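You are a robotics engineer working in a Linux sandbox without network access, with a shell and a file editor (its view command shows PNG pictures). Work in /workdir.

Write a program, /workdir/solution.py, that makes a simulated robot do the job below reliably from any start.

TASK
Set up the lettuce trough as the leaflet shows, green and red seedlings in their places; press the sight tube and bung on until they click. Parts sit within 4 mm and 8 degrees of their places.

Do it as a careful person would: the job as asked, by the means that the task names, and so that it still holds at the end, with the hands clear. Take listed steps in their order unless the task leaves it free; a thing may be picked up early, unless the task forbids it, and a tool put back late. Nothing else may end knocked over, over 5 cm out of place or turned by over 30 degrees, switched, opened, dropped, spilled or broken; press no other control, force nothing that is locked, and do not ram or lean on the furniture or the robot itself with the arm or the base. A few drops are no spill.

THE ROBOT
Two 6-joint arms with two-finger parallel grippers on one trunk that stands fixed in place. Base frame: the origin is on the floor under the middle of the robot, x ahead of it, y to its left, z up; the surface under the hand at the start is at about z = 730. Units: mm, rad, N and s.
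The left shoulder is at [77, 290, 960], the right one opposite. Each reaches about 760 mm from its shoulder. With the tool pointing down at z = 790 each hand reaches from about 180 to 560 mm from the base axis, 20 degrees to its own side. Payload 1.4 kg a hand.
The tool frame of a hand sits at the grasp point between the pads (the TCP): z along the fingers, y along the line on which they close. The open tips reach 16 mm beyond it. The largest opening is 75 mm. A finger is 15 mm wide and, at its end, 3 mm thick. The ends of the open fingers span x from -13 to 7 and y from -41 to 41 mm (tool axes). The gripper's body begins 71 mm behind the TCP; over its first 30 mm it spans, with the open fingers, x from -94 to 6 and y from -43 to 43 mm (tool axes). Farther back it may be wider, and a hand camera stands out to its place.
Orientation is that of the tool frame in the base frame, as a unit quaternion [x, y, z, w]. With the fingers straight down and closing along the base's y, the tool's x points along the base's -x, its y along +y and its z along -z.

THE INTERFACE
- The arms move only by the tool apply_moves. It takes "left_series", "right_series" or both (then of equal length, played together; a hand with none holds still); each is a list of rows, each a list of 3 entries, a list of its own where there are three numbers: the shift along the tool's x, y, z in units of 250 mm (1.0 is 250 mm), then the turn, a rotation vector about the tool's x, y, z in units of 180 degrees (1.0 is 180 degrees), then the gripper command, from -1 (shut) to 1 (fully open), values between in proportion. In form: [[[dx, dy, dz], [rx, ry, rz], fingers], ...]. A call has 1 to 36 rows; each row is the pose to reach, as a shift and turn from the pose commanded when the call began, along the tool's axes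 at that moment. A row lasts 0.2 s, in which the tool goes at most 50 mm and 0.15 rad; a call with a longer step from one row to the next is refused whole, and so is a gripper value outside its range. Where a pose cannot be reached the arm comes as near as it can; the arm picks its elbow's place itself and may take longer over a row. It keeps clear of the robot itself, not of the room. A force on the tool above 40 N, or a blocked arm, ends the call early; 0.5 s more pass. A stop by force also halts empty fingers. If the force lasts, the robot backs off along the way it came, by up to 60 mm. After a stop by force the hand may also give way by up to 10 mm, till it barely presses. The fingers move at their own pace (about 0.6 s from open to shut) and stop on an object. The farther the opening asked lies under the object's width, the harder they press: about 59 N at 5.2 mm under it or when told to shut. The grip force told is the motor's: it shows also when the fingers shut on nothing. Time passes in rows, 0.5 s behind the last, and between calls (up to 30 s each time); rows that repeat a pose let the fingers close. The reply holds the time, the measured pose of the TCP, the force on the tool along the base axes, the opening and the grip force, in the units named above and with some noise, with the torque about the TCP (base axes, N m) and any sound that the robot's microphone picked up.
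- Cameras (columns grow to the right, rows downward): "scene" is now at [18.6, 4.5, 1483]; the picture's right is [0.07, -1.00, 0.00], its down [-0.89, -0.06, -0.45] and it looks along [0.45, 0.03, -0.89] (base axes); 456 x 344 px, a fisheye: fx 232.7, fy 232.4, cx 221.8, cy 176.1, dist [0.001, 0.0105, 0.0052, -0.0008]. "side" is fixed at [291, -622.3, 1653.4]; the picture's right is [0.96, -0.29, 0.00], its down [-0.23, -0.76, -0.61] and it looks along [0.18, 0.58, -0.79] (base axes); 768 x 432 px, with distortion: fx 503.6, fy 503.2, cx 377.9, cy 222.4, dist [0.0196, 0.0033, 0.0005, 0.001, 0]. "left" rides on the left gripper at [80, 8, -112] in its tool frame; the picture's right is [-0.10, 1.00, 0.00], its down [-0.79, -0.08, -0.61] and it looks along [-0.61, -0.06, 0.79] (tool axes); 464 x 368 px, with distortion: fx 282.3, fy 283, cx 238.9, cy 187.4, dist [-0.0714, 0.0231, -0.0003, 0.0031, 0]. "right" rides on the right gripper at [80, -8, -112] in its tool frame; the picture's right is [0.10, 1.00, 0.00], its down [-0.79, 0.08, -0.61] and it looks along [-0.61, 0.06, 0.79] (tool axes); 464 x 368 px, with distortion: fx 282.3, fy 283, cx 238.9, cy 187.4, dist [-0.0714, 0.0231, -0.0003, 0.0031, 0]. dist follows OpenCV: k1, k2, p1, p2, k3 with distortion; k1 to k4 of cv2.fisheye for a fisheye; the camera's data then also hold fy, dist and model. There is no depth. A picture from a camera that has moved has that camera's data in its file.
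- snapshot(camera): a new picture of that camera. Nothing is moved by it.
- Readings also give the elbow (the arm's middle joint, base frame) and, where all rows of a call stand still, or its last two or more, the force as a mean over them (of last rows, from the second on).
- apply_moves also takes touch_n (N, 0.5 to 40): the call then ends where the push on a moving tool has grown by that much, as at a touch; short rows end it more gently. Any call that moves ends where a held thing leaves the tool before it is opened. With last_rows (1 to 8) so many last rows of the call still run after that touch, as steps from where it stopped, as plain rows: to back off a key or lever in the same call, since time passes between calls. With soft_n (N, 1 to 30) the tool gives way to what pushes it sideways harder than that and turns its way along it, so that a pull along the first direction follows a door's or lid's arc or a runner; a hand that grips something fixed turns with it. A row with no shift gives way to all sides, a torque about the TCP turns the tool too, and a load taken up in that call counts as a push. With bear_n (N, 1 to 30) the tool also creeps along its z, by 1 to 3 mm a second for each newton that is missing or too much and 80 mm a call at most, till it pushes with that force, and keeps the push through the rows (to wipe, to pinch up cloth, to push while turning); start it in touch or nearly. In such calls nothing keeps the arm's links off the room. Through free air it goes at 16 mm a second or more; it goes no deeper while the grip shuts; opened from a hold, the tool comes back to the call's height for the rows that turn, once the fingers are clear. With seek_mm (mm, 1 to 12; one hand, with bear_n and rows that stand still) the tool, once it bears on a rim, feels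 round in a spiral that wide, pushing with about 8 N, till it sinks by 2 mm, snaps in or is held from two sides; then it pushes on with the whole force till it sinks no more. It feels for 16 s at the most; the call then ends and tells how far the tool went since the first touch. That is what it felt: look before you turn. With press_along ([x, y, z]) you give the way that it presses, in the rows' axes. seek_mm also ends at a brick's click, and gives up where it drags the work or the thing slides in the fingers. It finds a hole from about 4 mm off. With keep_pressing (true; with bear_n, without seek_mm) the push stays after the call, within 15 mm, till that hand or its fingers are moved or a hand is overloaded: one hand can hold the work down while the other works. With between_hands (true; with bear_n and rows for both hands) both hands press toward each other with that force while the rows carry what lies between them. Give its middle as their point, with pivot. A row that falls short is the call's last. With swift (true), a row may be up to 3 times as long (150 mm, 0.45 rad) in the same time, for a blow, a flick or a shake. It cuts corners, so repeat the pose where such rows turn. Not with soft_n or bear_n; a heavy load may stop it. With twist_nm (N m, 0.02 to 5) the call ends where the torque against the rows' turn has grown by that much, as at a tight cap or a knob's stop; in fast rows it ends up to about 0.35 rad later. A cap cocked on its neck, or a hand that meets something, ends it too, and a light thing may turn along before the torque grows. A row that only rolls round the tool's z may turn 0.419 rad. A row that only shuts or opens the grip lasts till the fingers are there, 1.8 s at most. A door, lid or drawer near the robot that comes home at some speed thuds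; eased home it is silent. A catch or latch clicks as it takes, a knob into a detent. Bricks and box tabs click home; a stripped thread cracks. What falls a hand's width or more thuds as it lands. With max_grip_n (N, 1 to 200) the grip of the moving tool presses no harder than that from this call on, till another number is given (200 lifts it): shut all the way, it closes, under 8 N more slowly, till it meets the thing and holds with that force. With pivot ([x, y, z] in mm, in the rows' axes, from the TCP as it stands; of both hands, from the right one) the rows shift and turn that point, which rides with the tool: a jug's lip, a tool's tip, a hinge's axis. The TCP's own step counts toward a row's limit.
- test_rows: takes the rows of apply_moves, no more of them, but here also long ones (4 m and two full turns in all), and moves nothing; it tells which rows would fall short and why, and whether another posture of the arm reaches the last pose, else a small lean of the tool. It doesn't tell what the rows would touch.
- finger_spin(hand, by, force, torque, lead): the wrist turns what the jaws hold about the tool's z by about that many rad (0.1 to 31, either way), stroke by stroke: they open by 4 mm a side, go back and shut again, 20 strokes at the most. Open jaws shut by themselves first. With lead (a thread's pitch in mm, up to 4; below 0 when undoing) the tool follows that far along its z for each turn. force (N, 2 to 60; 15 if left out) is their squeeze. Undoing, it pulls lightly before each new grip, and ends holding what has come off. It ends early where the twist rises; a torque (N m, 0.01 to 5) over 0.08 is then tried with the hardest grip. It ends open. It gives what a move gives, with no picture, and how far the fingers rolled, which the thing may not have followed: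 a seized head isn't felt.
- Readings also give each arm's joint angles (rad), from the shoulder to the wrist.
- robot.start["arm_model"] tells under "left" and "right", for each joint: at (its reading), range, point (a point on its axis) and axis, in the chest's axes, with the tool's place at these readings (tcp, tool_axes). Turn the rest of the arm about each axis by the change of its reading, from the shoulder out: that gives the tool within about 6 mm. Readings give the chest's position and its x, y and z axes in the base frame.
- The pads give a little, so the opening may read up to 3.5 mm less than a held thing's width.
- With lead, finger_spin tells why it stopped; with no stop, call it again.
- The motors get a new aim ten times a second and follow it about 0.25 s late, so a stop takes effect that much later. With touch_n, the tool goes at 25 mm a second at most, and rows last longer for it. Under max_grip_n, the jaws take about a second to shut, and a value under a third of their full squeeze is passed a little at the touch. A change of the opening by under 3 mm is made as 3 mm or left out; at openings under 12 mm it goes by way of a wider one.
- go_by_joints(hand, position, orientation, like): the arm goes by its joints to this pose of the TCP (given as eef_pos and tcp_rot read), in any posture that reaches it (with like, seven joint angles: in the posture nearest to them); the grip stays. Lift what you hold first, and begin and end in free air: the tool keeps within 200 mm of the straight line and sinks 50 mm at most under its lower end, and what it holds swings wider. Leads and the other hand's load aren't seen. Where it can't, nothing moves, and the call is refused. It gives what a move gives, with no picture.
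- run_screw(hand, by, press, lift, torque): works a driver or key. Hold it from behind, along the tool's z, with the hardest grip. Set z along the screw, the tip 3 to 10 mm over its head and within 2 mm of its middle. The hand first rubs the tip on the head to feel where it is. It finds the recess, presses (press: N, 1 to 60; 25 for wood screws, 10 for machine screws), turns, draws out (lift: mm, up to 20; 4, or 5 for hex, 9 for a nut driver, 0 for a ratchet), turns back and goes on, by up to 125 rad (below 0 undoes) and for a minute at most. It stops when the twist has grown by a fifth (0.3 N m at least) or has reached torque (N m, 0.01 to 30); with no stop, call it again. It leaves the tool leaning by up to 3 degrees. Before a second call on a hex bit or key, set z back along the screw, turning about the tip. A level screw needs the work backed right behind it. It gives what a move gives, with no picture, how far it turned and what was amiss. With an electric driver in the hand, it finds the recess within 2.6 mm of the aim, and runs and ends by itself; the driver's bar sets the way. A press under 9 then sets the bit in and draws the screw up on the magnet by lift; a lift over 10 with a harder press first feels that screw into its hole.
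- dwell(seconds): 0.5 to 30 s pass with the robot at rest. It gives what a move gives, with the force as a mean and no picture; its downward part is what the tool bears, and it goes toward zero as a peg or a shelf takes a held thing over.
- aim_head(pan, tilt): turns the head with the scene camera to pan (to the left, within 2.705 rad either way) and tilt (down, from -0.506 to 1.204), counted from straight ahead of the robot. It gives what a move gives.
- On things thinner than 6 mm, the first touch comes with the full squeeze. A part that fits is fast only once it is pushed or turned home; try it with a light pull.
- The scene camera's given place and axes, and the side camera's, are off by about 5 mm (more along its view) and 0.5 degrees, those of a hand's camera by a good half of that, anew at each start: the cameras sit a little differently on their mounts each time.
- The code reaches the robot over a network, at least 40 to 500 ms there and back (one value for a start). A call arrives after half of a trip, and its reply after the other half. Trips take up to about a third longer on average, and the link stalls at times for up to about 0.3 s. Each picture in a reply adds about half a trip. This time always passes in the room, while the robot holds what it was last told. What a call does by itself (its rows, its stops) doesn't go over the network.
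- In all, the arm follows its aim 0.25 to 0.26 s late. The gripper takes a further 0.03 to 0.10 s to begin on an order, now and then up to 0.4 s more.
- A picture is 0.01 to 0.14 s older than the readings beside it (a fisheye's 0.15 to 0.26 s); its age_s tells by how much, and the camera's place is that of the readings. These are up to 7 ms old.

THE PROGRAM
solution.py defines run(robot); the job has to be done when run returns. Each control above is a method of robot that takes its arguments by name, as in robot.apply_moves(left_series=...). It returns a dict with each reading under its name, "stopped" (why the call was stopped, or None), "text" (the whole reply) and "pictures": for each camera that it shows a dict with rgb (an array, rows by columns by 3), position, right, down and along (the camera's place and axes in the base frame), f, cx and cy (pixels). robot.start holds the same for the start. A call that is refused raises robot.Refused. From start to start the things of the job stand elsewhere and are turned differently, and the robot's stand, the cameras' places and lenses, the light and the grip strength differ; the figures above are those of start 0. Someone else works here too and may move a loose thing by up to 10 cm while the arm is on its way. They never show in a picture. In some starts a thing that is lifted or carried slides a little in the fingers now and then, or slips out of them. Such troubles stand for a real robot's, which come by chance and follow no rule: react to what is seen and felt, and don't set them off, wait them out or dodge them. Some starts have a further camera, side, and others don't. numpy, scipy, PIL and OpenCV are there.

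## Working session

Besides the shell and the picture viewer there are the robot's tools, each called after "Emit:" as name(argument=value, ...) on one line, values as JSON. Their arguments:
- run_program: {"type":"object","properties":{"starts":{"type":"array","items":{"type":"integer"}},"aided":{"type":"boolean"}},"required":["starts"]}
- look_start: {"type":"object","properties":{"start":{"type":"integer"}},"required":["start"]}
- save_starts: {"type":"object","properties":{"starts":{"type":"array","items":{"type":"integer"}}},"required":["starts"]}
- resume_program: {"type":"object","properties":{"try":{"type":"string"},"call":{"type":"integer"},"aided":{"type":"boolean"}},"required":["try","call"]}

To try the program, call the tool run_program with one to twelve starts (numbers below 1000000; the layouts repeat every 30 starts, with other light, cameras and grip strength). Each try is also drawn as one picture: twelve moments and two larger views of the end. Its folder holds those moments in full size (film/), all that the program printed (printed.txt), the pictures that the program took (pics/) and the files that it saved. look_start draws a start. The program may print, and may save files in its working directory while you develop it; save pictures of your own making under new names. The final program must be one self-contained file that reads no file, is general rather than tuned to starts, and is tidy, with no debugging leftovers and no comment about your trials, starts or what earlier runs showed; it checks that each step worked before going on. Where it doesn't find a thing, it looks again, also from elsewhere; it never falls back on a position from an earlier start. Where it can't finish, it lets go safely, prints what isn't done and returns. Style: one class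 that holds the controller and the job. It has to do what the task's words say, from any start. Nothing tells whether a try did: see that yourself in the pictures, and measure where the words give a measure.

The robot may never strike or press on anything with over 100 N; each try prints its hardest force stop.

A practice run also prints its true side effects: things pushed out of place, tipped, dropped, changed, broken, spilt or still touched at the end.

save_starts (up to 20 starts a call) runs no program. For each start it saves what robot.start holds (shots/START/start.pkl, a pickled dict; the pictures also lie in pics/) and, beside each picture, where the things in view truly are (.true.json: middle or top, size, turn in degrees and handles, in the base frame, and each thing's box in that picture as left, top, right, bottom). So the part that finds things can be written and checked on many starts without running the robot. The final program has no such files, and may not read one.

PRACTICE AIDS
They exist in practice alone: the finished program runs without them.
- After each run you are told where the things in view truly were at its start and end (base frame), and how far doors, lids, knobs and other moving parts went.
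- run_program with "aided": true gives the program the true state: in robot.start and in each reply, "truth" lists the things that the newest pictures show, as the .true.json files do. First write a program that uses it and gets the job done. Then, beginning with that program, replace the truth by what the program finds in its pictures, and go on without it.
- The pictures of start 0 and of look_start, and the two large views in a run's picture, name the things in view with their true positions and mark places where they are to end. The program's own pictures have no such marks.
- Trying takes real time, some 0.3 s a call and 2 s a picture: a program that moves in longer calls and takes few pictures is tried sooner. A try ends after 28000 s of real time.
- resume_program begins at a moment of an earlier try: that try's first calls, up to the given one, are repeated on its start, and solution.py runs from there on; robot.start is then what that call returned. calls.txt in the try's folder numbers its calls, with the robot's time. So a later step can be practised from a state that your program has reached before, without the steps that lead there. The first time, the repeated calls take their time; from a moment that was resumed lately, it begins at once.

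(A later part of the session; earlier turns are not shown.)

```bash
cd /workdir/dev; cat src/30_vision* src/35_look*
```

```text
    # ---- Seeing

    def take(self, camera):
        picture = self.robot.snapshot(camera=camera.name)["pictures"][camera.name]
        if camera.parent:
            arm = camera.parent
            arm.joints = backward(arm, given_pose(picture) @ inverse(camera.base), arm.joints)[0]
        else:
            camera.base = given_pose(picture)
        for arm in (self.left, self.right):
            self.let_drift(arm)
            for finger in arm.fingers:
                finger.base = pose([0, finger.sign * arm.width / 2, 0])
        image = picture["rgb"].astype(np.float32)
        logs = np.log(cv2.GaussianBlur(image, (0, 0), 0.6) + 8)
        return Record(camera=camera, picture=picture, image=image, logs=logs)

    def screens(self, view):
        """All that can hide something: bodies with their inverse poses, and balls that cover the arms."""
        bodies, balls = self.known(), []
        for arm in (self.left, self.right):
            bodies += [*arm.fingers, arm.palm]
            if arm is not view.camera.parent:
                tool, joints = self.place(arm), forward(arm, arm.joints)[1]
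                chain = np.vstack([joints[1:], carry(tool, [-44, 0, -90])])
                balls += [[*point, 62] for a, b in zip(chain, chain[1:]) for point in np.linspace(a, b, 6)]
                balls += [[*carry(tool, [x, 0, -120]), 26] for x in (10, 35, 60, 88)]
        return [(body, inverse(self.place(body))) for body in bodies], np.array(balls)

    def in_sight(self, view, points, screens, spared=(), support=None, dark=False):
        camera = self.place(view.camera)
        eye, (bodies, balls) = camera[:3, 3], screens
        seen = framed(view.picture, carry(inverse(camera), points))
        rays, offsets = unit(points - eye), balls[:, :3] - eye
        along = rays @ offsets.T
        seen &= ~(((offsets ** 2).sum(1) - along ** 2 < balls[:, 3] ** 2) & (along > 0)
                  & (along < np.linalg.norm(points - eye, axis=1)[:, None])).any(1)
        for body, into in bodies:
            if body not in spared and seen.any():
                origin, targets = carry(into, eye), carry(into, points[seen])
                covered = np.zeros(len(targets), bool)
                for piece in body.form.solids:
                    if not piece.hollow:
                        grow = 1 + np.linalg.norm(piece.centre - origin) / view.picture["f"]
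                        beyond = 500 if dark and body.form.dark else -1 - grow
                        covered |= crossed(piece, origin, targets, grow * (body is not support), beyond)
                seen[seen] = ~covered
        return seen

    def own_edges(self, view, form, place, gap):
        """The outline of a shape, without what its own pieces hide or back."""
        eye = carry(inverse(place), self.place(view.camera)[:3, 3])
        edges = outline(form, eye, gap / view.picture["f"])
        if edges is None or form.lines:
            return edges
        keep = np.ones(len(edges.points), bool)
        for index, piece in enumerate(form.solids):
            if not piece.hollow:
                others = edges.pieces != index
                backs = piece.cue is not None or not form.rims
                keep[others] &= ~crossed(piece, eye, edges.points[others], -0.3, 100 if backs else -9)
        return subset(edges, keep)

    def visible_edges(self, view, bodies):
        screens, found = self.screens(view), []
        for body in bodies:
            place = self.place(body)
            edges = self.own_edges(view, body.form, place, 2.5 if view.camera is self.head else 4.5)
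            if edges is not None:
                spared = [*body.parent.fingers, body.parent.palm] if body.kind == "finger" else [body]
                points = carry(place, edges.points)
                edges = subset(edges, self.in_sight(view, points, screens, spared, body.parent, body.form.dark))
            if edges is not None and len(edges.points) >= 4:
                found.append((body, edges))
        return found

    def draw(self, view, place, edges):
        """Where edge points fall in the picture, and the outward normals there."""
        into = inverse(self.place(view.camera)) @ place
        pixels = project(view.picture, carry(into, edges.points))
        along = unit(project(view.picture, carry(into, edges.points + 0.1 * edges.tangents)) - pixels)
        return pixels, along[:, ::-1] * [1, -1]

    def linearise(self, view, found):
        """For each body: its edges' pixels and normals, how they move with it, and how it moves with the unknowns."""
        camera, camera_motions = self.frame(view.camera)
        into, parts = inverse(camera), []
        for body, edges in found:
            place, motions = self.frame(body)
            points = carry(place, edges.points)
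            centre, local = points.mean(0), carry(into, points)
            pixels = project(view.picture, local)
            along = unit(project(view.picture, local + 0.1 * edges.tangents @ (into @ place)[:3, :3].T) - pixels)
            shifts = np.stack([100 * (project(view.picture, local + 0.01 * axis) - pixels)
                               for axis in camera[:3, :3]], -1)
            slopes = np.concatenate([shifts, np.cross((points - centre)[:, None], shifts)], -1)
            parts.append(Record(body=body, edges=edges, pixels=pixels, normals=along[:, ::-1] * [1, -1], slopes=slopes,
                                motions=twists(pose(-centre)) @ (motions - camera_motions)))
        return parts

    def rough_guesses(self, view, found):
        """Searches the four ways in which the picture is least certain; gives the best few states."""
        parts = self.linearise(view, found)
        values, vectors = np.linalg.eigh(self.spread)
        root = vectors * np.sqrt(np.maximum(values, 0))
        columns = [np.concatenate(column) for column in zip(*[
            (part.pixels, part.normals, part.edges.cues, part.edges.weights, part.slopes @ (part.motions @ root))
            for part in parts])]
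        pixels, normals, cues, weights, flow = (column[::1 + len(column) // 250] for column in columns)
        _, sizes, ways = np.linalg.svd(flow.reshape(-1, len(root)) / np.sqrt(len(pixels)), full_matrices=False)
        if sizes[0] < 1.5:
            return [self.state.copy()]
        sizes, ways = sizes[:4] + 1e-6, ways[:4]
        stride = max(1.5, (np.prod(np.maximum(6 * sizes, 4)) / 100000) ** 0.25)
        grid = lattice(*[np.arange(-count, count + 1) for count in 3 * sizes // stride]) * stride / sizes
        grid, flow = grid[np.linalg.norm(grid, axis=1) < 3.4], flow @ ways.T
        scores = np.concatenate([
            contrast(view, pixels + np.einsum("nij,hj->hni", flow, block), normals, cues, max(2, stride)) @ weights
            for block in np.array_split(grid, 1 + len(grid) // 2000)]) / weights.sum() - 0.008 * (grid ** 2).sum(1)
        guesses = []
        while len(guesses) < 3 and scores.max() > -1:
            best = grid[scores.argmax()]
            scores[np.linalg.norm((grid - best) * sizes, axis=1) < 2.5 * stride] = -1
            guesses.append(self.state + root @ (best @ ways))
        return guesses

    def refine(self, view, bodies, prior):
        """Iterated Kalman update from the present state; gives the new spread and each body's part in it."""
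        spread, parts = self.spread, []
        for number, limit in enumerate((7, 5, 3, 2, 2)):
            if number in (0, 2):
                found = self.visible_edges(view, bodies)
            parts = self.linearise(view, found)
            if not parts:
                break
            motions = np.vstack([part.motions for part in parts])
            reach_out = self.spread @ motions.T
            doubt = motions @ reach_out
            moved = (motions @ (self.state - prior)).reshape(-1, 6)
            for k, part in enumerate(parts):
                part.rows = np.einsum("ni,nij->nj", part.normals, part.slopes)
                sigma = np.sqrt(abs(((part.rows @ doubt[6 * k:6 * k + 6, 6 * k:6 * k + 6]) * part.rows).sum(1)))
                part.reach = np.clip(1.5 + 3 * sigma, 2, limit)
                part.misses, strength = find_edges(view, part.pixels, part.normals, part.edges.cues, part.reach)
                part.trust = np.clip(strength / 0.1, 0, 1) * (strength > 0.03)
                part.wanted = part.misses + part.rows @ moved[k]
            for sharpness in (1.0, 0.5, 0.35, 0.3):
                knowledge, pull = np.zeros_like(doubt), np.zeros(len(doubt))
                for k, part in enumerate(parts):
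                    weights = part.trust * part.edges.weights / (1 + (part.misses / part.reach / sharpness) ** 2) ** 2
                    weights = weights / (0.25 * part.reach) ** 2
                    # The true outline may be shifted a little, and blur makes it look wider or narrower.
                    rows = np.c_[part.rows, np.ones(len(weights))]
                    square, slack = rows.T @ (rows * weights[:, None]), part.body.form.slack
                    easing = np.linalg.inv(np.eye(7) + square * np.square([slack] * 3 + [0.002] * 3 + [0.3]))
                    knowledge[6 * k:6 * k + 6, 6 * k:6 * k + 6] = (easing @ square)[:6, :6]
                    pull[6 * k:6 * k + 6] = (easing @ rows.T @ (weights * part.wanted))[:6]
                gain = reach_out @ np.linalg.inv(np.eye(len(doubt)) + knowledge @ doubt)
                self.state = prior + gain @ pull
                for part in parts:
                    part.misses = part.wanted - part.rows @ (part.motions @ (self.state - prior))
            spread = self.spread - gain @ knowledge @ reach_out.T
        for part in parts:
            part.matched = (part.trust > 0) & (abs(part.misses) < 1.3)
            # A hole counts as much as a long side, which would also fit if the thing were shifted along it.
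            sizes = np.bincount(part.edges.pieces)[part.edges.pieces]
            part.match = np.average(part.matched, weights=part.edges.weights / np.maximum(sizes, 15))
        return (spread + spread.T) / 2, parts

    def align(self, view, bodies):
        """Corrects the filter by the outlines of these bodies, and gives each one's part in that."""
        found, prior, best = self.visible_edges(view, bodies), self.state.copy(), None
        if not found:
            return []
        for guess in self.rough_guesses(view, found):
            self.state = guess
            spread, parts = self.refine(view, bodies, prior)
            match = np.concatenate([part.matched for part in parts] + [[0]]).mean()
            if best is None or match > best[0] + 0.03:
                best = match, self.state, spread, parts
            if match > 0.7:
                break
        _, self.state, self.spread, parts = best
        return parts

    def tones(self, view, points):
        """The colours at these points, relative to the mat's."""
        pixels = project(view.picture, carry(inverse(self.place(view.camera)), points))
        return tone(sample(view.logs, pixels)) - view.camera.mat_tone

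    def learn_light(self, view):
        if self.mat.lost or self.trough.lost:
            return
        points = carry(self.place(self.mat), lattice(np.linspace(-155, 155, 14), np.linspace(-415, 415, 34), [0]))
        points = points[(abs(carry(inverse(self.place(self.trough)), points)[:, :2]) > [85, 155]).any(1)]
        points = points[self.in_sight(view, points, self.screens(view))]
        if len(points) >= (4 if view.camera.mat_tone is None else 25):
            view.camera.mat_tone = np.zeros(3)
            view.camera.mat_tone = np.median(self.tones(view, points), axis=0)

    def colour_match(self, view, form, edges, place, shifts=np.zeros((1, 3))):
        """For each shift and edge point, how well the colour inside that point fits; nan where it has none."""
        fits = np.full((len(shifts), len(edges.points)), np.nan)
        for index, piece in enumerate(form.solids):
            mine = edges.pieces == index
            if piece.colour is not None and mine.any() and view.camera.mat_tone is not None:
                inner = carry(place, edges.points[mine] + 0.5 * (piece.centre - edges.points[mine]))
                fits[:, mine] = likeness(self.tones(view, inner + shifts[:, None]), piece.colour)
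        return fits

    def sweep(self, view, kind, starts, half, stride):
        """Slides a shape's outline over a square about each (score, place); gives the same, rated and best first."""
        form, screens, results = self.shapes[kind], self.screens(view), []
        steps = np.arange(-half, half + 0.1, stride)
        shifts, into = lattice(steps, steps, [0]), inverse(self.place(view.camera))
        for earlier, place in starts:
            edges = self.own_edges(view, form, place, 2.0 if not form.rims else 8.0)
            seen = np.zeros(1) if edges is None else self.in_sight(view, carry(place, edges.points), screens)
            if seen.mean() < 0.35 or not (form.rims or seen[edges.pieces == 0].any()):
                continue
            edges = subset(edges, seen)
            pixels = project(view.picture, carry(into, carry(place, edges.points) + shifts[:, None]))
            scores = contrast(view, pixels, self.draw(view, place, edges)[1], edges.cues) @ edges.weights
            scores *= seen.mean() ** 0.25 / edges.weights.sum()
            fits = self.colour_match(view, form, edges, place, shifts)
            if not np.isnan(fits).all():
                scores *= np.sqrt(np.nanmean(fits, axis=1))
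            results.append((earlier * scores.max(), pose(shifts[scores.argmax()]) @ place))
        return sorted(results, key=lambda result: -result[0])

    def family(self, thing):
        """The thing and all that rides on it."""
        riders = [other for other in self.things if other.parent is thing and not other.lost]
        return [thing] + [member for rider in riders for member in self.family(rider)]

    def evidence(self, parts, thing):
        """How many edge points of a thing and its riders were looked for, and the share that was found."""
        parts = [part for part in parts if part.body in self.family(thing)]
        count = sum(len(part.matched) for part in parts)
        return count, sum(part.match * len(part.matched) for part in parts) / max(count, 1)

    def unsettle(self, thing):
        """Adds doubt about a thing's place, in the ways in which it is free to move."""
        if thing.parent.side:
            self.loosen(thing, [3, 0.5, 3, 0.02, 0.15, 0.03], inverse(thing.base))
        elif self.fallen(thing):
            pitch = lean(self.place(thing))
            flat = thing.parent is self.table and abs(pitch - (PARTS[thing.kind].lying or 0)) < 0.08
            sigmas = [5, 5, 1, 0, 0.02, 0.12] if flat else [5, 5, 2, 0, 0.15, 0.12]
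            self.loosen(thing, sigmas, pose(axes=rot([0, -pitch, 0])))
        elif thing.parent is self.table:
            self.loosen(thing, [6, 6, 0, 0, 0, 0.03 if thing.form.rims else 0])
        else:
            self.loosen(thing, [3, 3, 3, 0.02, 0.02, 0.02])

    def refit(self, view, thing, needed):
        """Looks for a thing near where it should be; keeps the result only if that share of its outline fits."""
        saved = self.state.copy(), self.spread.copy()
        self.unsettle(thing)
        parts = self.align(view, self.family(thing))
        count, match = self.evidence(parts, thing)
        if count < 8 or match < needed:
            self.state, self.spread = saved
            return False
        view.parts = [part for part in view.parts if part.body not in self.family(thing)] + parts
        return True

    def sight_fingers(self, view):
        """Finds out how a hand's camera sits on its mount, from the outlines of both open fingers."""
        arm, saved = view.camera.parent, (self.state.copy(), self.spread.copy())
        matches = [part.match for part in self.align(view, arm.fingers)]
        arm.sighted = sum(matches) > 1.5 and min(matches) > 0.6
        if not arm.sighted:
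            self.state, self.spread = saved

    def look(self, camera, target=None):
        """Takes a picture and corrects all estimates; a thing that it shows to be gone is marked as lost."""
        view, arm = self.take(camera), camera.parent
        bodies = self.known()
        if arm and not arm.sighted and not arm.held:
            self.sight_fingers(view)
        if arm and arm.sighted and arm.width > 70:
            bodies += arm.fingers
        saved = self.state.copy(), self.spread.copy()
        view.parts = self.align(view, bodies)
        self.learn_light(view)
        doubtful = [body for body in bodies if self.doubts(view, body)]
        if doubtful:
            self.state, self.spread = saved
            aside = [member for thing in doubtful for member in self.family(thing)]
            view.parts = [part for part in view.parts if part.body in aside]
            view.parts += self.align(view, [body for body in bodies if body not in aside])
        for thing in doubtful:
            if not thing.seated and self.doubts(view, thing):
                self.inspect(view, thing, thing is target)
        for part in view.parts:
            if part.body.kind == "seedling" and part.match > 0.7:
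                self.read_leaves(view, part.body)
        return view

    def doubts(self, view, thing):
        count, match = self.evidence(view.parts, thing)
        return thing.kind not in ("mat", "finger") and count >= 10 and match < 0.55

    def inspect(self, view, thing, strict):
        """Follows up a thing whose outline fits badly. Unless strict, a small one is kept while its colour shows."""
        count, match = self.evidence(view.parts, thing)
        if self.refit(view, thing, max(match + 0.15, 0.6)) or thing.parent.side or match > thing.alarm:
            return
        if thing.kind not in SMALL_PARTS:
            if count < 60 or self.head_shows(thing):
                return
        elif not strict:
            part = next(part for part in view.parts if part.body is thing)
            fits = np.nan_to_num(self.colour_match(view, thing.form, part.edges, self.place(thing))[0])
            if count < 20 or match > 0.35 or np.mean(part.matched | (fits > 0.4)) > 0.4:
                return
        self.lose(thing)
        thing.alarm *= 0.85   # so that bad light can't raise the same alarm for ever

    def head_shows(self, thing):
        """Whether the head's camera, too, sees a thing where it is thought to be."""
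        view, saved = self.take(self.head), (self.state.copy(), self.spread.copy())
        count, match = self.evidence(self.align(view, self.known()), thing)
        self.state, self.spread = saved
        return count >= 40 and match > 0.6

    def leaf_colours(self, view, seedling):
        """How well each colour fits where a seedling's leaves should be; nothing if they are out of sight."""
        points = carry(self.place(seedling), lattice((-5, 0, 5), (-5, 0, 5), (56, 61, 66)))
        points = points[self.in_sight(view, points, self.screens(view), [seedling])]
        if len(points) < 12 or view.camera.mat_tone is None:
            return {}
        return {colour: likeness(self.tones(view, points), leaf).mean() for colour, leaf in LEAVES.items()}

    def read_leaves(self, view, seedling):
        for colour, fit in self.leaf_colours(view, seedling).items():
            seedling.votes[colour] += fit

    def support(self, point):
        """What a part would rest on at this point, and the point on top of that."""
        for body, height in ((self.lid, PLATE_TOP), (self.trough, FLOOR_HEIGHT), (self.mat, 0)):
            place, size = self.place(body), body.form.solids[0].points.max(0)
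            if not body.lost and (abs(carry(inverse(place), point)) < size)[:2].all():
                return self.table if body is self.mat else body, np.r_[point[:2], place[2, 3] + height]
        return self.table, np.r_[point[:2], self.place(self.table)[2, 3] - MAT_THICKNESS]

    def tinted(self, view, kind, cells):
        """The cells in which something unknown has this kind's colour."""
        steps, screens = np.arange(-20, 21, 4), self.screens(view)
        patch, found = lattice(steps, steps, [PARTS[kind].radius]), []
        for cell in cells:
            points = cell + patch[likeness(self.tones(view, cell + patch), self.shapes[kind].solids[0].colour) > 0.4]
            if len(points) >= 4 and self.in_sight(view, points, screens).sum() >= 4:
                found.append(cell)
        return found

    def spot_large(self, view):
        """Searches the head's picture for mat, trough and lid where they are lost; a closed trough shows by its lid."""
        for thing in (self.mat, self.trough, self.lid):
            if thing.lost:
                kind, height = ("lid", LID_SEAT) if thing is self.trough and self.lid.seated else (thing.kind, 0)
                starts = [(1, self.place(self.table) @ pose(point, rot([0, 0, angle])))
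                          for point in lattice((330, 450, 570, 690), (-120, 0, 120), [height])
                          for angle in np.radians(np.arange(-30, 31, 3))]
                for score, place in self.sweep(view, kind, starts, 60, 5)[:3]:
                    if thing.lost and score > 0.4:
                        self.adopt(view, thing, self.table, raised(place, self.place(self.table)[2, 3] - place[2, 3]))
        self.learn_light(view)

    def guess_parts(self, view, kind):
        """Where a picture may show a loose part. Only a hand's camera shows enough to tell a fallen one."""
        close, form, into = view.camera is not self.head, self.shapes[kind], inverse(self.place(view.camera))
        cells = [point for body, point in map(self.support, lattice(range(200, 780, 40), range(-560, 580, 40), [0]))
                 if (close or body is self.table) and framed(view.picture, carry(into, point + [0, 0, 20]), -10)]
        starts = [(1, resting(form, cell, 0, 0)) for cell in cells]
        if close and PARTS[kind].lying and view.camera.mat_tone is not None and self.has_seen(kind):
            starts += [(odds, resting(form, cell, yaw, share * PARTS[kind].lying))
                       for cell in self.tinted(view, kind, cells) for yaw in np.radians(np.arange(0, 360, 15))
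                       for share, odds in ((1, 1), (0.75, 0.72), (0.5, 0.72), (0.3, 0.64))]
        rough = [guess for guess in self.sweep(view, kind, starts, 21, 2)[:120] if guess[0] > 0.22]
        return [(score ** 0.5, place) for score, place in self.sweep(view, kind, rough, 8, 1)
                if score > 0.4 ** 2 and self.is_free(kind, place)]

    def is_free(self, kind, place):
        core = np.array([[*self.shapes[kind].solids[0].centre, PARTS[kind].radius - 5]])
        return self.clearance(self.obstacles(self.mat), core, place) > 0

    def adopt_parts(self, view, kind, guesses, needed):
        """Gives each guess with that score, if it holds up, to the lost part that was last seen nearest to it."""
        for score, place in guesses[:30]:
            missing = [thing for thing in self.all_of(kind) if thing.lost]
            if missing and score > needed and self.is_free(kind, place):
                form = self.shapes[kind]
                body, spot = self.support(carry(place, form.solids[0].centre))
                self.adopt(view, min(missing, key=lambda thing: apart(self.place(thing), place)[0]),
                           body, resting(form, spot, heading(place), lean(place)))

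    def adopt(self, view, thing, support, place):
        """Takes a lost thing to rest at this place if its outline bears that out."""
        before = thing.parent, self.place(thing)
        self.assume(thing, support, place, [0] * 6)
        thing.lost, thing.votes = False, dict.fromkeys(LEAVES, 0.0)
        leafless = thing.kind == "seedling" and self.fallen(thing) and \
            max(self.leaf_colours(view, thing).values(), default=1) < 0.1
        if leafless or not self.refit(view, thing, 0.6 if thing is self.trough else 0.7):
            self.assume(thing, *before, [0] * 6)
            thing.lost = True
        elif thing.kind == "seedling":
            self.read_leaves(view, thing)
        thing.seen |= not thing.lost
        return not thing.lost
```

```bash
cd /workdir/dev; cat src/40_move*; cat wrap.py; cat stub.py; cat stub_inj.py; cat rs.sh; cat t_right.py
```

```text
    # ---- Moving

    def note(self, reply):
        self.reading = reply
        self.snapped |= any(line.startswith("heard") and ("snap" in line or "click" in line)
                            for line in reply["text"].splitlines())
        for arm in (self.left, self.right):
            axes = Rotation.from_quat(reply[arm.side + "_tcp_rot"]).as_matrix()
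            rough = np.array(reply[arm.side + "_joint angles"])[JOINTS]
            arm.joints = backward(arm, pose(reply[arm.side + "_eef_pos"], axes), rough)[0]
            arm.width, arm.squeeze = reply[arm.side + "_gripper_width"], reply[arm.side + "_grasp_force"]

    def send(self, arm, commands, give=40, **options):
        """Runs through commanded tool poses, one a row where the steps allow.

        False if the call was stopped, or if the hand ends farther than give (mm) from its command.
        """
        poses = []
        for start, end in zip([arm.command] + commands, commands):
            distance, angle = apart(start, end)
            count = 1 + int(max(distance / 48, angle / 0.145))
            poses += [between(start, end, (k + 1) / count) for k in range(count)]
        while poses:
            steps = [inverse(arm.command) @ place for place in poses[:36]]
            rows = [[(step[:3, 3] / 250).tolist(), (rotvec(step[:3, :3]) / np.pi).tolist(),
                     2 * arm.opening / WIDEST - 1] for step in steps]
            self.note(self.robot.apply_moves(**{arm.side + "_series": rows}, **options))
            if self.reading["stopped"]:
                for either in (self.left, self.right):
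                    either.command = forward(either, either.joints)[0]
                return False
            arm.command, poses = poses[len(steps) - 1], poses[36:]
            if apart(arm.command, forward(arm, arm.joints)[0])[0] > give:
                self.go_by_joints(arm, raised(forward(arm, arm.joints)[0], 15))
                return False
        return True

    def go_by_joints(self, arm, command):
        """Goes to a pose given outright, so that the commanded pose is known afterwards."""
        self.note(self.robot.go_by_joints(hand=arm.side, position=command[:3, 3].tolist(),
                                          orientation=Rotation.from_matrix(command[:3, :3]).as_quat().tolist(),
                                          like=list(self.reading[arm.side + "_joint angles"])))
        arm.command = command

    def joints_for(self, arm, place, near):
        """The readings at which the hand truly is at this place, or None where it doesn't reach."""
        goal = inverse(self.foot(arm)) @ place @ inverse(nudge(self.state[arm.tool_errors]))
        true, miss = backward(arm, goal, near)
        joints = true - (self.joint_terms(arm, near, np.zeros(6)) * self.state[arm.joint_errors]).sum(0)
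        joints = true - (self.joint_terms(arm, joints, np.zeros(6)) * self.state[arm.joint_errors]).sum(0)
        inside = (joints > arm.lowest + 0.05).all() and (joints < arm.highest - 0.05).all()
        return joints if miss < 0.5 and inside and joints[2] > STRAIGHTEST_ELBOW else None

    def tool_at(self, arm, joints):
        """Where the hand truly is at these readings."""
        true = joints + (self.joint_terms(arm, joints, np.zeros(6)) * self.state[arm.joint_errors]).sum(0)
        return self.foot(arm) @ forward(arm, true)[0] @ nudge(self.state[arm.tool_errors])

    def reaches(self, arm, place):
        return self.joints_for(arm, place, MID_POSTURE) is not None

    def within_reach(self, arm, place, near):
        """The joints for this place, which is drawn toward the shoulder as far as it takes to reach it."""
        inward = 4 * unit((arm.points[1] - place[:3, 3]) * [1, 1, 0])
        for steps in range(40):
            joints = self.joints_for(arm, pose(steps * inward) @ place, near)
            if joints is not None:
                return joints
        raise RuntimeError(f"the {arm.side} hand can't reach {place[:3, 3].round()}")

    def follow(self, arm, path, push=None, **options):
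        """Moves through joint readings. The commands lead by what friction takes, and ease off at the end.

        A push (N) is a force that the hand keeps up on the way; without one, the lags are learnt from the result.
        """
        anchor, lead, stroke, idle, commands = arm.joints, np.zeros(6), np.zeros(6), np.zeros(6), []
        middle, half = arm.lag.mean(0), (arm.lag[1] - arm.lag[0]) / 2
        force = np.array([0, 0, PARTS[arm.held.kind].weight if arm.held else 0]) + (0 if push is None else push)
        for joints in path:
            step = np.where(abs(joints - anchor) > 0.002, joints - anchor, 0)
            stroke = np.where((step != 0) & (step * lead <= 0), 0, stroke) + abs(step)
            lead, idle = np.where(step != 0, np.sign(step), lead), np.where(step != 0, 0, idle + 1)
            anchor = anchor + step
            tool, points, axes = forward(arm, joints)
            rest = joints + middle + np.cross(axes, carry(tool, FINGERTIP) - points) @ force / STIFFNESS
            commands.append(rest + lead * half)
        arm.way = np.where(lead == 0, arm.way, lead)
        if not self.send(arm, [forward(arm, joints)[0] for joints in commands + commands[-1:] * 2 + [rest]], **options):
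            return False
        if push is None:
            clean, slots = (stroke > 0.9 * RUN_UP) & (idle < 2), ((lead > 0).astype(int), np.arange(6))
            arm.strokes[slots] += clean
            miss = np.clip(path[-1] - arm.joints, -0.015, 0.015)
            arm.lag[slots] += clean * miss / np.minimum(arm.strokes[slots] + 3, 12)
        return True

    def settle(self, arm, goal):
        """Comes down on a place exactly: each joint that has to move ends on a stroke too long to stick in."""
        height = np.clip(self.place(arm)[2, 3] - goal[2, 3], 14, 70)
        above = self.within_reach(arm, raised(goal, height), arm.joints)
        end = self.within_reach(arm, goal, arm.joints)
        sinks, backlash = abs(end - above) > 0.004, self.state[arm.joint_errors[3]]
        way = np.sign(np.where(sinks, end - above, end - arm.joints))
        right = ~sinks & (abs(end - arm.way * backlash - arm.joints) < 0.0012)
        end = np.where(right, arm.joints, end - way * backlash)
        start = np.where(right, end, end - way * np.maximum(abs(end - above), RUN_UP))
        path = [(arm.joints + start) / 2, start, start] + list(np.linspace(start, end, 3 + int(height / 14))[1:])
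        return self.follow(arm, path)

    def slide(self, arm, goal, pace=12.0, push=None):
        """Moves the hand straight to a place, by pace (mm) a row."""
        start, path = self.place(arm), [arm.joints]
        count = 1 + int(apart(start, goal)[0] / pace)
        for k in range(count):
            path.append(self.within_reach(arm, between(start, goal, (k + 1) / count), path[-1]))
        way = np.where(abs(path[-1] - arm.joints) > 0.004, np.sign(path[-1] - arm.joints), arm.way)
        return self.follow(arm, [joints - way * self.state[arm.joint_errors[3]] for joints in path[1:]], push)

    def obstacles(self, *spared):
        return [(inverse(self.place(thing)), piece) for thing in self.known() if thing not in spared
                and not thing.parent.side for piece in thing.form.solids if thing is self.mat or not piece.hollow]

    def clearance(self, obstacles, balls, place):
        """The least gap between balls that ride with a place and the bare table or the obstacles."""
        points = carry(place, balls[:, :3])
        gap = (points[:, 2] - balls[:, 3]).min() - self.place(self.table)[2, 3] + MAT_THICKNESS
        for into, piece in obstacles:
            if gap < 0:
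                break
            local = carry(into, points)
            near = np.linalg.norm(local - piece.centre, axis=1) - balls[:, 3] < piece.radius + 25
            if near.any():
                gap = min(gap, (outside(piece, local[near]) - balls[near, 3]).min())
        return gap

    def route(self, arm, goal, margin):
        """Joints for a way up, across at the lowest height that is clear of everything, and down to goal."""
        start, obstacles, balls = self.place(arm), self.obstacles(), hand_cloud(max(arm.opening, arm.width))
        balls[:, 3] = np.maximum(balls[:, 3], 0)
        if arm.held:
            points = lattice(np.linspace(-82, 82, 15), np.linspace(-152, 152, 27), [0]) if arm.held is self.lid \
                else np.vstack([piece.points[::2] for piece in arm.held.form.solids])
            points = carry(inverse(start) @ self.place(arm.held), points)
            balls = np.vstack([balls, np.c_[points, np.zeros(len(points))]])
        for level in min(start[2, 3], goal[2, 3]) + np.arange(0, 200, 10):
            rise, fall = self.climb(arm, start, arm.joints, level), self.climb(arm, goal, MID_POSTURE, level)
            ends = [self.tool_at(arm, joints[-1]) for joints in (rise, fall)]
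            distance, angle = apart(*ends)
            count = 3 + int(max(distance / 26, angle / 0.08, abs(fall[-1] - rise[-1]).max() / 0.11))
            shares = (1 - np.cos(np.linspace(0, np.pi, count))) / 2
            across = [rise[-1] + share * (fall[-1] - rise[-1]) for share in shares]
            if all(self.clearance(obstacles, balls, self.tool_at(arm, joints)) > margin for joints in across):
                break
        return rise[1:] + across + fall[::-1]

    def climb(self, arm, place, near, level):
        """Joints from a place straight up to a level, or as high as the arm gets."""
        height, path = max(level - place[2, 3], 0), [self.within_reach(arm, place, near)]
        with suppress(RuntimeError):
            for up in np.linspace(0, height, 2 + int(height / 20))[1:]:
                path.append(self.within_reach(arm, raised(place, up), path[-1]))
        return path

    def travel(self, arm, goal):
        """Goes to a place; after a stop, by a higher way. It ends early where the part in the hand is gone."""
        for margin in np.array([30, 40, 55, 55]) + 100 * (self.trough.lost or self.lid.lost):
            arrived = self.follow(arm, self.route(arm, goal, margin))
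            if arrived or arm.held and not self.grips(arm, PARTS[arm.held.kind]):
                return
        raise RuntimeError(f"the way of the {arm.side} hand is blocked")

    def set_fingers(self, arm, opening, grip=200):
        arm.opening = opening
        return self.send(arm, [arm.command] * 2, max_grip_n=grip)

    def arms_for(self, point):
        """Both arms, first the one that is better placed for this point."""
        return (self.left, self.right) if point[1] > -100 else (self.right, self.left)

    def bearing(self, arm, point):
        return np.arctan2(*(point[:2] - arm.points[0, :2])[::-1])

    def viewpoint(self, arm, point, distance, slope, yaw=None):
        """The place of the hand from which its camera sees a point just below the fingertips."""
        axes = hand_axes(self.bearing(arm, point) if yaw is None else yaw, 1.1 - slope)
        return pose(point - axes @ (arm.camera.base[:3, 3] + distance * np.array([-0.45, 0, 0.89])), axes)

    def rest_place(self, arm):
        return pose([260, arm.sign * 450, self.place(self.table)[2, 3] + 240], hand_axes(0, 0))

    def park(self, arm):
        if apart(self.place(arm), self.rest_place(arm))[0] > 60:
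            self.travel(arm, self.rest_place(arm))

    def wake(self):
        """Takes both hands out of the head's view."""
        for arm in (self.left, self.right):
            self.go_by_joints(arm, self.rest_place(arm))
            self.look(arm.camera)

"""development wrapper: logging, overlays, truth comparison"""
import sys,time,pickle,os,traceback
import sol
from sol import *
from PIL import Image
np.set_printoptions(precision=1,suppress=True,linewidth=200)
NAMES={'lettuce trough':'trough','level float':'float','trough lid':'lid','net cup':'cup','sight tube':'tube','filler bung':'bung'}
class Spy:
    def __init__(s,robot,log): s._r=robot;s._log=log;s.start=robot.start;s.Refused=robot.Refused;s.n=0;s.truth=None
    def __getattr__(s,name):
        f=getattr(s._r,name)
        def g(**kw):
            r=f(**kw);s.n+=1;s._log.append((name,kw,r))
            if 'truth' in r: s.truth=r['truth']
            if name!='snapshot':
                t=[l for l in r['text'].split('\n') if not l.startswith(('left','right','chest','head','time','stops so','truth'))]
                if t: print('   #',s.n,'TEXT',t)
            return r
        return g
def overlay(j,v,sc=1.5):
    im=cv2.resize(v.picture['rgb'],None,fx=sc,fy=sc,interpolation=cv2.INTER_CUBIC)
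    for p in getattr(v,'parts',[]):
        px,n=j.draw(v,j.place(p.body),p.edges)
        for u,m in zip(px,p.matched):
            if np.abs(u).max()<2000: cv2.circle(im,tuple((((u+.5)*sc-.5)*16).astype(int)),13,(255,255,0) if m else (255,0,255),-1,cv2.LINE_AA,4)
    return im if v.camera.name=='scene' else im[::-1,::-1]
class Mixin:
    quiet=False
    def setup(s):
        os.makedirs('ov',exist_ok=True);s.t0=time.time()
    def say(s,*a): print('#%d t%.0f'%(s.robot.n,s.reading['time']),*a)
    def look(s,camera,*a):
        b0=s.place(camera);before=[t for t in s.things if t.lost]
        v=super().look(camera,*a);b1=s.place(camera)
        Image.fromarray(overlay(s,v)).save('ov/%03d.jpg'%s.robot.n,quality=88)
        s.say('look',camera.name,'jump',(b1-b0)[:3,3],'%.1f'%np.degrees(apart(b0,b1)[1]),' '.join(f'{p.body.kind[:4]}{len(p.matched)}:{p.match:.2f}' for p in v.parts if p.match<.8 or p.body.parent.side),*['LOST '+t.kind for t in s.things if t.lost and all(t is not b for b in before)],s.compare(v))
        return v
    def compare(s,v):
        T=s.robot.truth
        if not T: return ''
        T=T['things'] if isinstance(T,dict) else T
        tr=[t for t in T if t['name']=='lettuce trough']
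        if tr: s.ref=pose(np.array(tr[0]['centre'])-[0,0,34],rot([0,0,np.radians(tr[0]['yaw']+90)]))
        if not hasattr(s,'ref') or s.trough.lost: return ''
        out=''
        for th in s.things:
            if th.parent is s.table and th is not getattr(s,'focus',None) or th.lost or th.parent is not s.table and not th.parent.side and th is not getattr(s,'focus',None): continue
            c=carry(inverse(s.place(s.trough))@s.place(th),[0,0,{'cup':22.5}.get(th.kind,PARTS[th.kind].height/2)])
            m=[(carry(inverse(s.ref),t['centre']),t) for t in T if NAMES.get(t['name'],'seedling' if 'seedling' in t['name'] else '')==th.kind]
            if m:
                b,t=min(m,key=lambda a:np.linalg.norm(a[0]-c));out+=f' | {th.kind} true {b} tilt {t["tilt"]} err {c-b} lean {np.degrees(lean(s.place(th))):.1f}'
        return out
    def adopt(s,view,thing,support,place):
        r=super().adopt(view,thing,support,place)
        P=s.place(thing) if r else place
        s.say('adopt',thing.kind,P[:3,3],'lean %.0f head %.0f'%(np.degrees(lean(P)),np.degrees(heading(P))),r,*(['ev %d %.2f'%s.evidence(view.parts,thing),'votes %.2f %.2f'%tuple(thing.votes.values()),s.nearest(thing)] if r else []))
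        if r and s.robot.n: Image.fromarray(overlay(s,view)).save('ov/%03d.jpg'%s.robot.n,quality=88)
        return r
    def nearest(s,th):
        m=[t for t in s.robot.truth or [] if th.kind in t['name']]
        if not m or th.kind not in PARTS: return ''
        c=carry(s.place(th),[0,0,PARTS[th.kind].height/2]);t=min(m,key=lambda t:np.linalg.norm(c-t['centre']))
        return 'TRUE tilt %d err %s'%(t['tilt'],c-t['centre'])
    odds={};armed=False;dropped=()
    def wake(s):
        if not s.robot.n: super().wake()
    moves={};moved=()
    def dice(s):
        if not hasattr(s,'rng'): s.rng=np.random.default_rng(int(abs(s.reading['left_wrist_force'][0]*1e3+s.state[8]*1e6))%100000)
        return s.rng
    def corrupt(s,thing,key):
        if key in s.moved or s.dice().random()>=s.moves.get(key,0): return
        s.moved=[*s.moved,key]
        for _ in range(50):
            r=s.rng.uniform(8,90);a=s.rng.uniform(0,6.3)
            d=np.array([r*np.cos(a)*(.3 if thing.form.rims else 1),r*np.sin(a),0]);t=s.rng.normal()*.04
            if thing.form.rims or s.clearance(s.obstacles(thing,s.mat),np.array([[0,0,35,34.]]),pose(d)@s.place(thing))>0: break
        thing.base=pose(d)@thing.base@pose(axes=rot([0,0,t]));s.say('INJECT move',thing.kind,d,'%.1f'%np.degrees(t))
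    def install(s,seat,thing):
        s.corrupt(thing,thing.kind);return super().install(seat,thing)
    def fetch(s,arm,thing,*a):
        r=super().fetch(arm,thing,*a)
        if r: s.corrupt(s.trough,'trough_'+thing.kind)
        if s.odds:
            if not hasattr(s,'rng'): s.rng=np.random.default_rng(int(abs(s.reading['left_wrist_force'][0]*1e3+s.state[8]*1e6))%100000)
            s.armed=r and all(thing is not t for t in s.dropped) and s.rng.random()<s.odds.get(thing.kind,0)
        return r
    def send(s,arm,commands,*a,**o):
        if s.armed and arm.held and len(commands)>12:
            s.armed=False;s.dropped=[*s.dropped,arm.held];k=s.rng.integers(2,8)
            steps=[inverse(arm.command)@p for p in commands[:k+2]]
            rows=[[(st[:3,3]/250).tolist(),(rotvec(st[:3,:3])/np.pi).tolist(),2*(arm.opening if i<k else min(75,arm.width+12))/75-1] for i,st in enumerate(steps)]
            s.note(s.robot.apply_moves(**{arm.side+'_series':rows}));arm.command=commands[k+1]
            if s.reading['stopped']:
                for a in (s.left,s.right): a.command=forward(a,a.joints)[0]
            s.say('INJECT',arm.held.kind,'row',k,s.place(arm.held)[:3,3])
            super().send(arm,[arm.command]*4);return False
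        return super().send(arm,commands,*a,**o)
    def plan_righting(s,arm,thing):
        t=time.time();s.focus=thing;r=super().plan_righting(arm,thing)
        d=lambda M:'%s yaw %.0f tilt %.0f'%(M[:3,3],np.degrees(heading(M)),np.degrees(np.arctan2((rot([0,0,-heading(M)])@M[:3,2])[0],-M[2,2])))
        s.say('RIGHT',thing.kind,s.place(thing)[:3,3],'head %.0f'%np.degrees(heading(s.place(thing))),*([None] if r is None else ['pick',d(s.place(thing)@r[0]),'put',d(r[1]@r[0]),'lean %.0f'%np.degrees(lean(r[1]))]),'took %.1f'%(time.time()-t))
        return r
    def settle(s,arm,goal,*a,**k):
        r=super().settle(arm,goal,*a,**k);s.say('settle',arm.side,'off',s.offset(arm,goal),'ang %.1f'%np.degrees(apart(s.place(arm),goal)[1]),'lag',(arm.lag*1000).round().astype(int).tolist());return r
    def slide(s,arm,goal,*a,**k):
        r=super().slide(arm,goal,*a,**k);s.say('slide',arm.side,'off',s.offset(arm,goal),'F',s.reading[arm.side+'_wrist_force'],'w',arm.width);return r
    def travel(s,arm,goal,*a,**k):
        r=super().travel(arm,goal,*a,**k);s.say('travel',arm.side,goal[:3,3],'off',s.offset(arm,goal),'w',arm.width);return r
    def set_fingers(s,arm,*a,**k):
        r=super().set_fingers(arm,*a,**k);s.say('fingers',a,'w',arm.width,'f',s.reading[arm.side+'_grasp_force']);return r
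    def plan_hold(s,arm,thing,*a,**k):
        s.focus=thing;h=super().plan_hold(arm,thing,*a,**k)
        if h is None: s.say('PLAN',thing.kind,None)
        else: M=s.place(thing)@h;s.say('PLAN',thing.kind,s.place(thing)[:3,3],'yaw %.0f tilt %.0f room %.0f'%(np.degrees(heading(M)),180-np.degrees(lean(M)),s.clearance(s.obstacles(thing),hand_cloud(min(75,PARTS[thing.kind].width+24)),M)),'real %.0f'%(time.time()-s.t0))
        return h
    def misfit(s,thing,seat):
        r=super().misfit(thing,seat)
        if getattr(s,'mute',0): return r
        there=inverse(s.seat_place(seat))@s.place(thing);s.say('misfit',thing.kind,there[:3,3],'lean %.1f'%np.degrees(r[2]),'yaw %.1f'%np.degrees(heading(there)) if thing.kind=='lid' else '');return r
    def leaf_colours(s,view,t):
        r=super().leaf_colours(view,t)
        if t.form is s.shapes['planted']: s.say('leaves',{k:round(float(v),2) for k,v in r.items()})
        return r
    def rub_in(s,*a):
        s.mute=True;super().rub_in(*a);s.mute=False;s.say('rubbed')
    def transfer(s,*a):
        s.mute=False;super().transfer(*a)
    def sweep(s,view,kind,starts,half,stride):
        t=time.time();r=super().sweep(view,kind,starts,half,stride)
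        if view.camera is not s.head: s.say('sweep',kind,len(starts),'%.1fs'%(time.time()-t),*['%.2f(%d,%d h%d p%d)'%(a,*P[:2,3],np.degrees(heading(P)),np.degrees(lean(P))) for a,P in r[:5]])
        return r
    def advance(s,seat):
        k=[i for i,x in enumerate(s.seats) if x is seat][0];s.say('==== STEP',k,seat.kind,seat.colour,seat.spot);mark(s,'s%02d_%03d'%(k,s.robot.n))
        s.mute=True;r=super().advance(seat);s.mute=False;s.say('==== END',k,'OK' if seat.thing else 'FAILED' if r else 'FAILED no plan');return r
    def store(s,name='state.pkl'):
        d={k:v for k,v in vars(s).items() if k!='robot'};pickle.dump(d,open(name,'wb'))
class Job(Mixin,TroughJob): pass
def launch(robot,script,state=None):
    log=[];spy=Spy(robot,log);real=sys.stdout;sys.stdout=open('trace.txt','w',buffering=1)
    if state:
        j=Job.__new__(Job);vars(j).update(pickle.load(open(state,'rb')));j.robot=spy;spy.n=j.calls;upgrade(j)
    else: j=Job(spy)
    j.setup()
    try: script(j)
    except Exception: traceback.print_exc(file=sys.stdout)
    if spy.truth:
        try: spy.snapshot(camera='scene');print('SUM',verdict(spy.truth))
        except Exception: traceback.print_exc(file=sys.stdout)
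    pickle.dump(dict(start=dict(robot.start),log=log),open('log.pkl','wb'))
    sys.stdout=real
    print(*[l[:150] for l in open('trace.txt') if 'not done' in l or 'Error' in l or 'trouble' in l or l.startswith('stopped:') or 'SUM' in l][-8:],'real %.0f sim %.0f calls %d'%(time.time()-j.t0,j.reading['time'],spy.n))
def mark(j,name):
    j.calls=j.robot.n;j.store(name+'.pkl');print('MARK',name,'call',j.calls)

def verdict(T):
    by=lambda w:[t for t in T if w in t['name']]
    lid,tr=by('lid')[0],by('lettuce trough')[0];yaw=np.radians((lid['yaw']+tr['yaw'])/2+90)
    ref=inverse(pose(np.array(lid['centre'])-[0,0,16],rot([0,0,yaw])));out=[]
    for w,spots,z in (('float',[SPIGOT],-13),('cup',CUP_HOLES,-2),('red',CUP_HOLES[::2],18),('green',CUP_HOLES[1::2],18),('tube',[SPIGOT],34),('bung',[FILL_HOLE],14)):
        e=[min(np.linalg.norm(carry(ref,t['centre'])-[*p,z]) for p in spots) for t in by(w)]
        if e: out.append('%s%d %.1f/%d'%(w,len(e),max(e),max(t['tilt'] for t in by(w))))
    return 'lid %.1f/%d '%(np.linalg.norm(np.array(lid['centre'])-tr['centre']-[0,0,43]),lid['tilt'])+' '.join(out)

def upgrade(j):
    j.shapes=kit_shapes()
    for t in j.things:
        if not hasattr(t,'seen'): t.seen=True
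        if not hasattr(t,'alarm'): t.alarm=.45
        t.form=j.shapes['planted' if t.kind=='seedling' and t.seated else t.kind]
    for a in (j.left,j.right):
        if not hasattr(a,'origin'): a.origin=None
    if not hasattr(j,'glance'): j.glance=0.45
    for x in j.seats:
        if not hasattr(x,'tries'): x.tries=0
import sys
sys.path.insert(0,'/workdir/dev')
from wrap import *
def run(robot): launch(robot,lambda j:j.run())
import sys
sys.path.insert(0,'/workdir/dev')
from wrap import *
def script(j):
    j.odds=dict(seedling=.3,cup=.25,float=.25,tube=.5,bung=.5)
    j.run()
def run(robot): launch(robot,script)
#!/bin/bash
# rs.sh RUN/STATE 'python statements using j'
f=$(ls /workdir/runs/$1*.pkl)
cat > /workdir/solution.py <<E
import sys
sys.path.insert(0,'/workdir/dev')
from wrap import *
def script(j):
    ${2:-pass}
    j.run()
def run(robot): launch(robot,script,'$f')
E
echo $f
from replay import *
class R: n=0
for state,kind,spots in (('041_start4/s13','seedling',[(480,-280),(560,-280),(620,-220),(600,-350)]),('041_start4/s00','float',[(600,-200),(690,-200)]),('041_start4/s07','cup',[(500,300),(600,400),(680,430)]),('041_start4/s15','tube',[(600,-275),(690,-280)])):
    j=load(state);j.robot=R
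    th=[t for t in j.all_of(kind) if not t.seated][0]
    for x,y in spots:
        for yaw in range(0,360,60):
            P=resting(th.form,np.array([x,y,j.place(j.table)[2,3]]),np.radians(yaw),PARTS[kind].lying)
            j.assume(th,j.table,P,[0]*6);j.plan_righting(j.left if y>0 else j.right,th)
```

```bash
cd /workdir/dev; cat ed.py replay.py ov.py tr.py ev.sh pl.sh; ls ../runs | tail -30; python3 tr.py 052_start45 tube 3 | tail -8
```

```text
import glob
def sub(a,b,count=1):
    fs=[f for f in glob.glob('/workdir/dev/src/*.py') if a in open(f).read()]
    assert len(fs)==1,(len(fs),a[:80])
    s=open(fs[0]).read();assert count is None or s.count(a)==count,(s.count(a),a[:80])
    open(fs[0],'w').write(s.replace(a,b))
def method(name,text):
    """replace a whole method (or add after the marker)"""
    import re
    for f in glob.glob('/workdir/dev/src/*.py'):
        s=open(f).read();m=re.search(r'^    def %s\(.*?(?=^    def |^    # ----|^def |\Z)'%name,s,re.S|re.M)
        if m: open(f,'w').write(s[:m.start()]+(text.strip('\n')+'\n\n' if text else '')+s[m.end():]);return
    raise KeyError(name)
def build():
    src=''.join(open(f).read() for f in sorted(glob.glob('/workdir/dev/src/*.py')))
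    open('/workdir/dev/sol.py','w').write(src);compile(src,'sol','exec')
def final():
    build();open('/workdir/solution.py','w').write(open('/workdir/dev/sol.py').read().rstrip('\n')+'\n\n\ndef run(robot):\n    TroughJob(robot).run()\n')
import glob,pickle,sys
from wrap import *
class Replay:
    class Refused(Exception): pass
    def __init__(s,n):
        s.dir=glob.glob(f'/workdir/runs/{n}*')[0];d=pickle.load(open(s.dir+'/log.pkl','rb'));s.start=d['start'];s.log=d['log'];s.k=0
    def __getattr__(s,name):
        def g(**kw):
            n,k,r=s.log[s.k];s.k+=1
            assert n==name,(n,name,s.k);return r
        return g

def load(state,fresh=True):
    j=Job.__new__(Job);vars(j).update(pickle.load(open(glob.glob('/workdir/runs/'+state+'*')[0],'rb')))
    upgrade(j)
    return j
import sys,glob,numpy as np
from PIL import Image
from mont import montage
run=glob.glob(f'/workdir/runs/{sys.argv[1]}*')[0]
fs=sorted(glob.glob(run+'/ov/*.jpg'));a=sys.argv[2]
if '-' in a: lo,hi=map(int,a.split('-'));fs=[f for f in fs if lo<=int(f[-7:-4])<=hi]
else: fs=[f for f in fs if int(f[-7:-4]) in list(map(int,a.split(',')))]
fs=fs[:12];cols=2 if len(fs)<=4 else 3 if len(fs)<=9 else 4;sc={2:1,3:.8,4:.62}[cols]
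ims=[Image.open(f) for f in fs];ims=[np.array(i.resize((int(i.width*sc),int(i.height*sc)),Image.LANCZOS)) for i in ims]
montage(ims,cols,'/tmp/a.png',[f[-7:-4] for f in fs])
import pickle,sys,glob,numpy as np
L=pickle.load(open(glob.glob('/workdir/runs/'+sys.argv[1])[0]+'/log.pkl','rb'))['log'];last=None
for n,(name,kw,r) in enumerate(L,1):
    for t in r.get('truth',[]):
        if sys.argv[2] in t['name']:
            v=(*t['centre'],t['tilt'],t['yaw'])
            if last is None or np.abs(np.array(v)-last).max()>float(sys.argv[3]): print('#',n,v);last=v
#!/bin/bash
# ev.sh RUN from to : events only
./pl.sh $1 ${2:-0} ${3:-9999} ${4:-190} | grep -v "^#6 adopt" | grep -v "s.mute" | grep -E "adopt|RIGHT|LOST|INJECT|FAILED|Error|not done|heard: thud|force|blocked|SUM"
#!/bin/bash
# pl.sh RUNDIRPREFIX from to
f=$(ls /workdir/runs/$1*/trace.txt)
awk -v a=$2 -v b=$3 '{if (match($0,/# ?[0-9]+/)) {n=substr($0,RSTART+1,RLENGTH-1)+0}; if (n>=a && n<=b && $1!="MARK") print}' $f | sed -e 's/ lag \[\[.*//' -e 's/ t[0-9]* / /' -e 's/  */ /g' | cut -c1-${4:-210}
051_start24
051_start28
051_start31
051_start33
052_start34
052_start35
052_start36
052_start37
052_start38
052_start39
052_start40
052_start41
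052_start42
052_start43
052_start44
052_start45
053_start34
053_start36
053_start38
053_start45
054_start1002
054_start1013
054_start1024
054_start1035
054_start1046
054_start1057
054_start1068
054_start1079
054_start1090
054_start1101
# 1 (636.0, -279.0, 762.0, 0, -91.0)
# 289 (675.0, -297.0, 751.0, 89, -120.0)
```

```bash
cd /workdir/runs; grep -l "RIGHT tube\|RIGHT float" */trace.txt | head -20; grep -h "RIGHT tube\|RIGHT float" */trace.txt | cut -c1-220 | head -30
```

```text
047_start19/trace.txt
047_start23/trace.txt
#28 t120 RIGHT float [ 673.  -202.9  747.9] head -6 None took 0.5
#36 t196 RIGHT float [ 673.  -202.5  747.8] head -6 None took 0.5
#44 t272 RIGHT float [ 673.  -202.8  747.9] head -6 None took 0.5
#407 t878 RIGHT tube [ 662.  -265.   752.4] head 110 None took 0.3
#411 t891 RIGHT tube [ 662.9 -264.3  752.4] head 110 None took 0.3
#415 t900 RIGHT tube [ 662.  -264.8  752.5] head 109 None took 0.3
```

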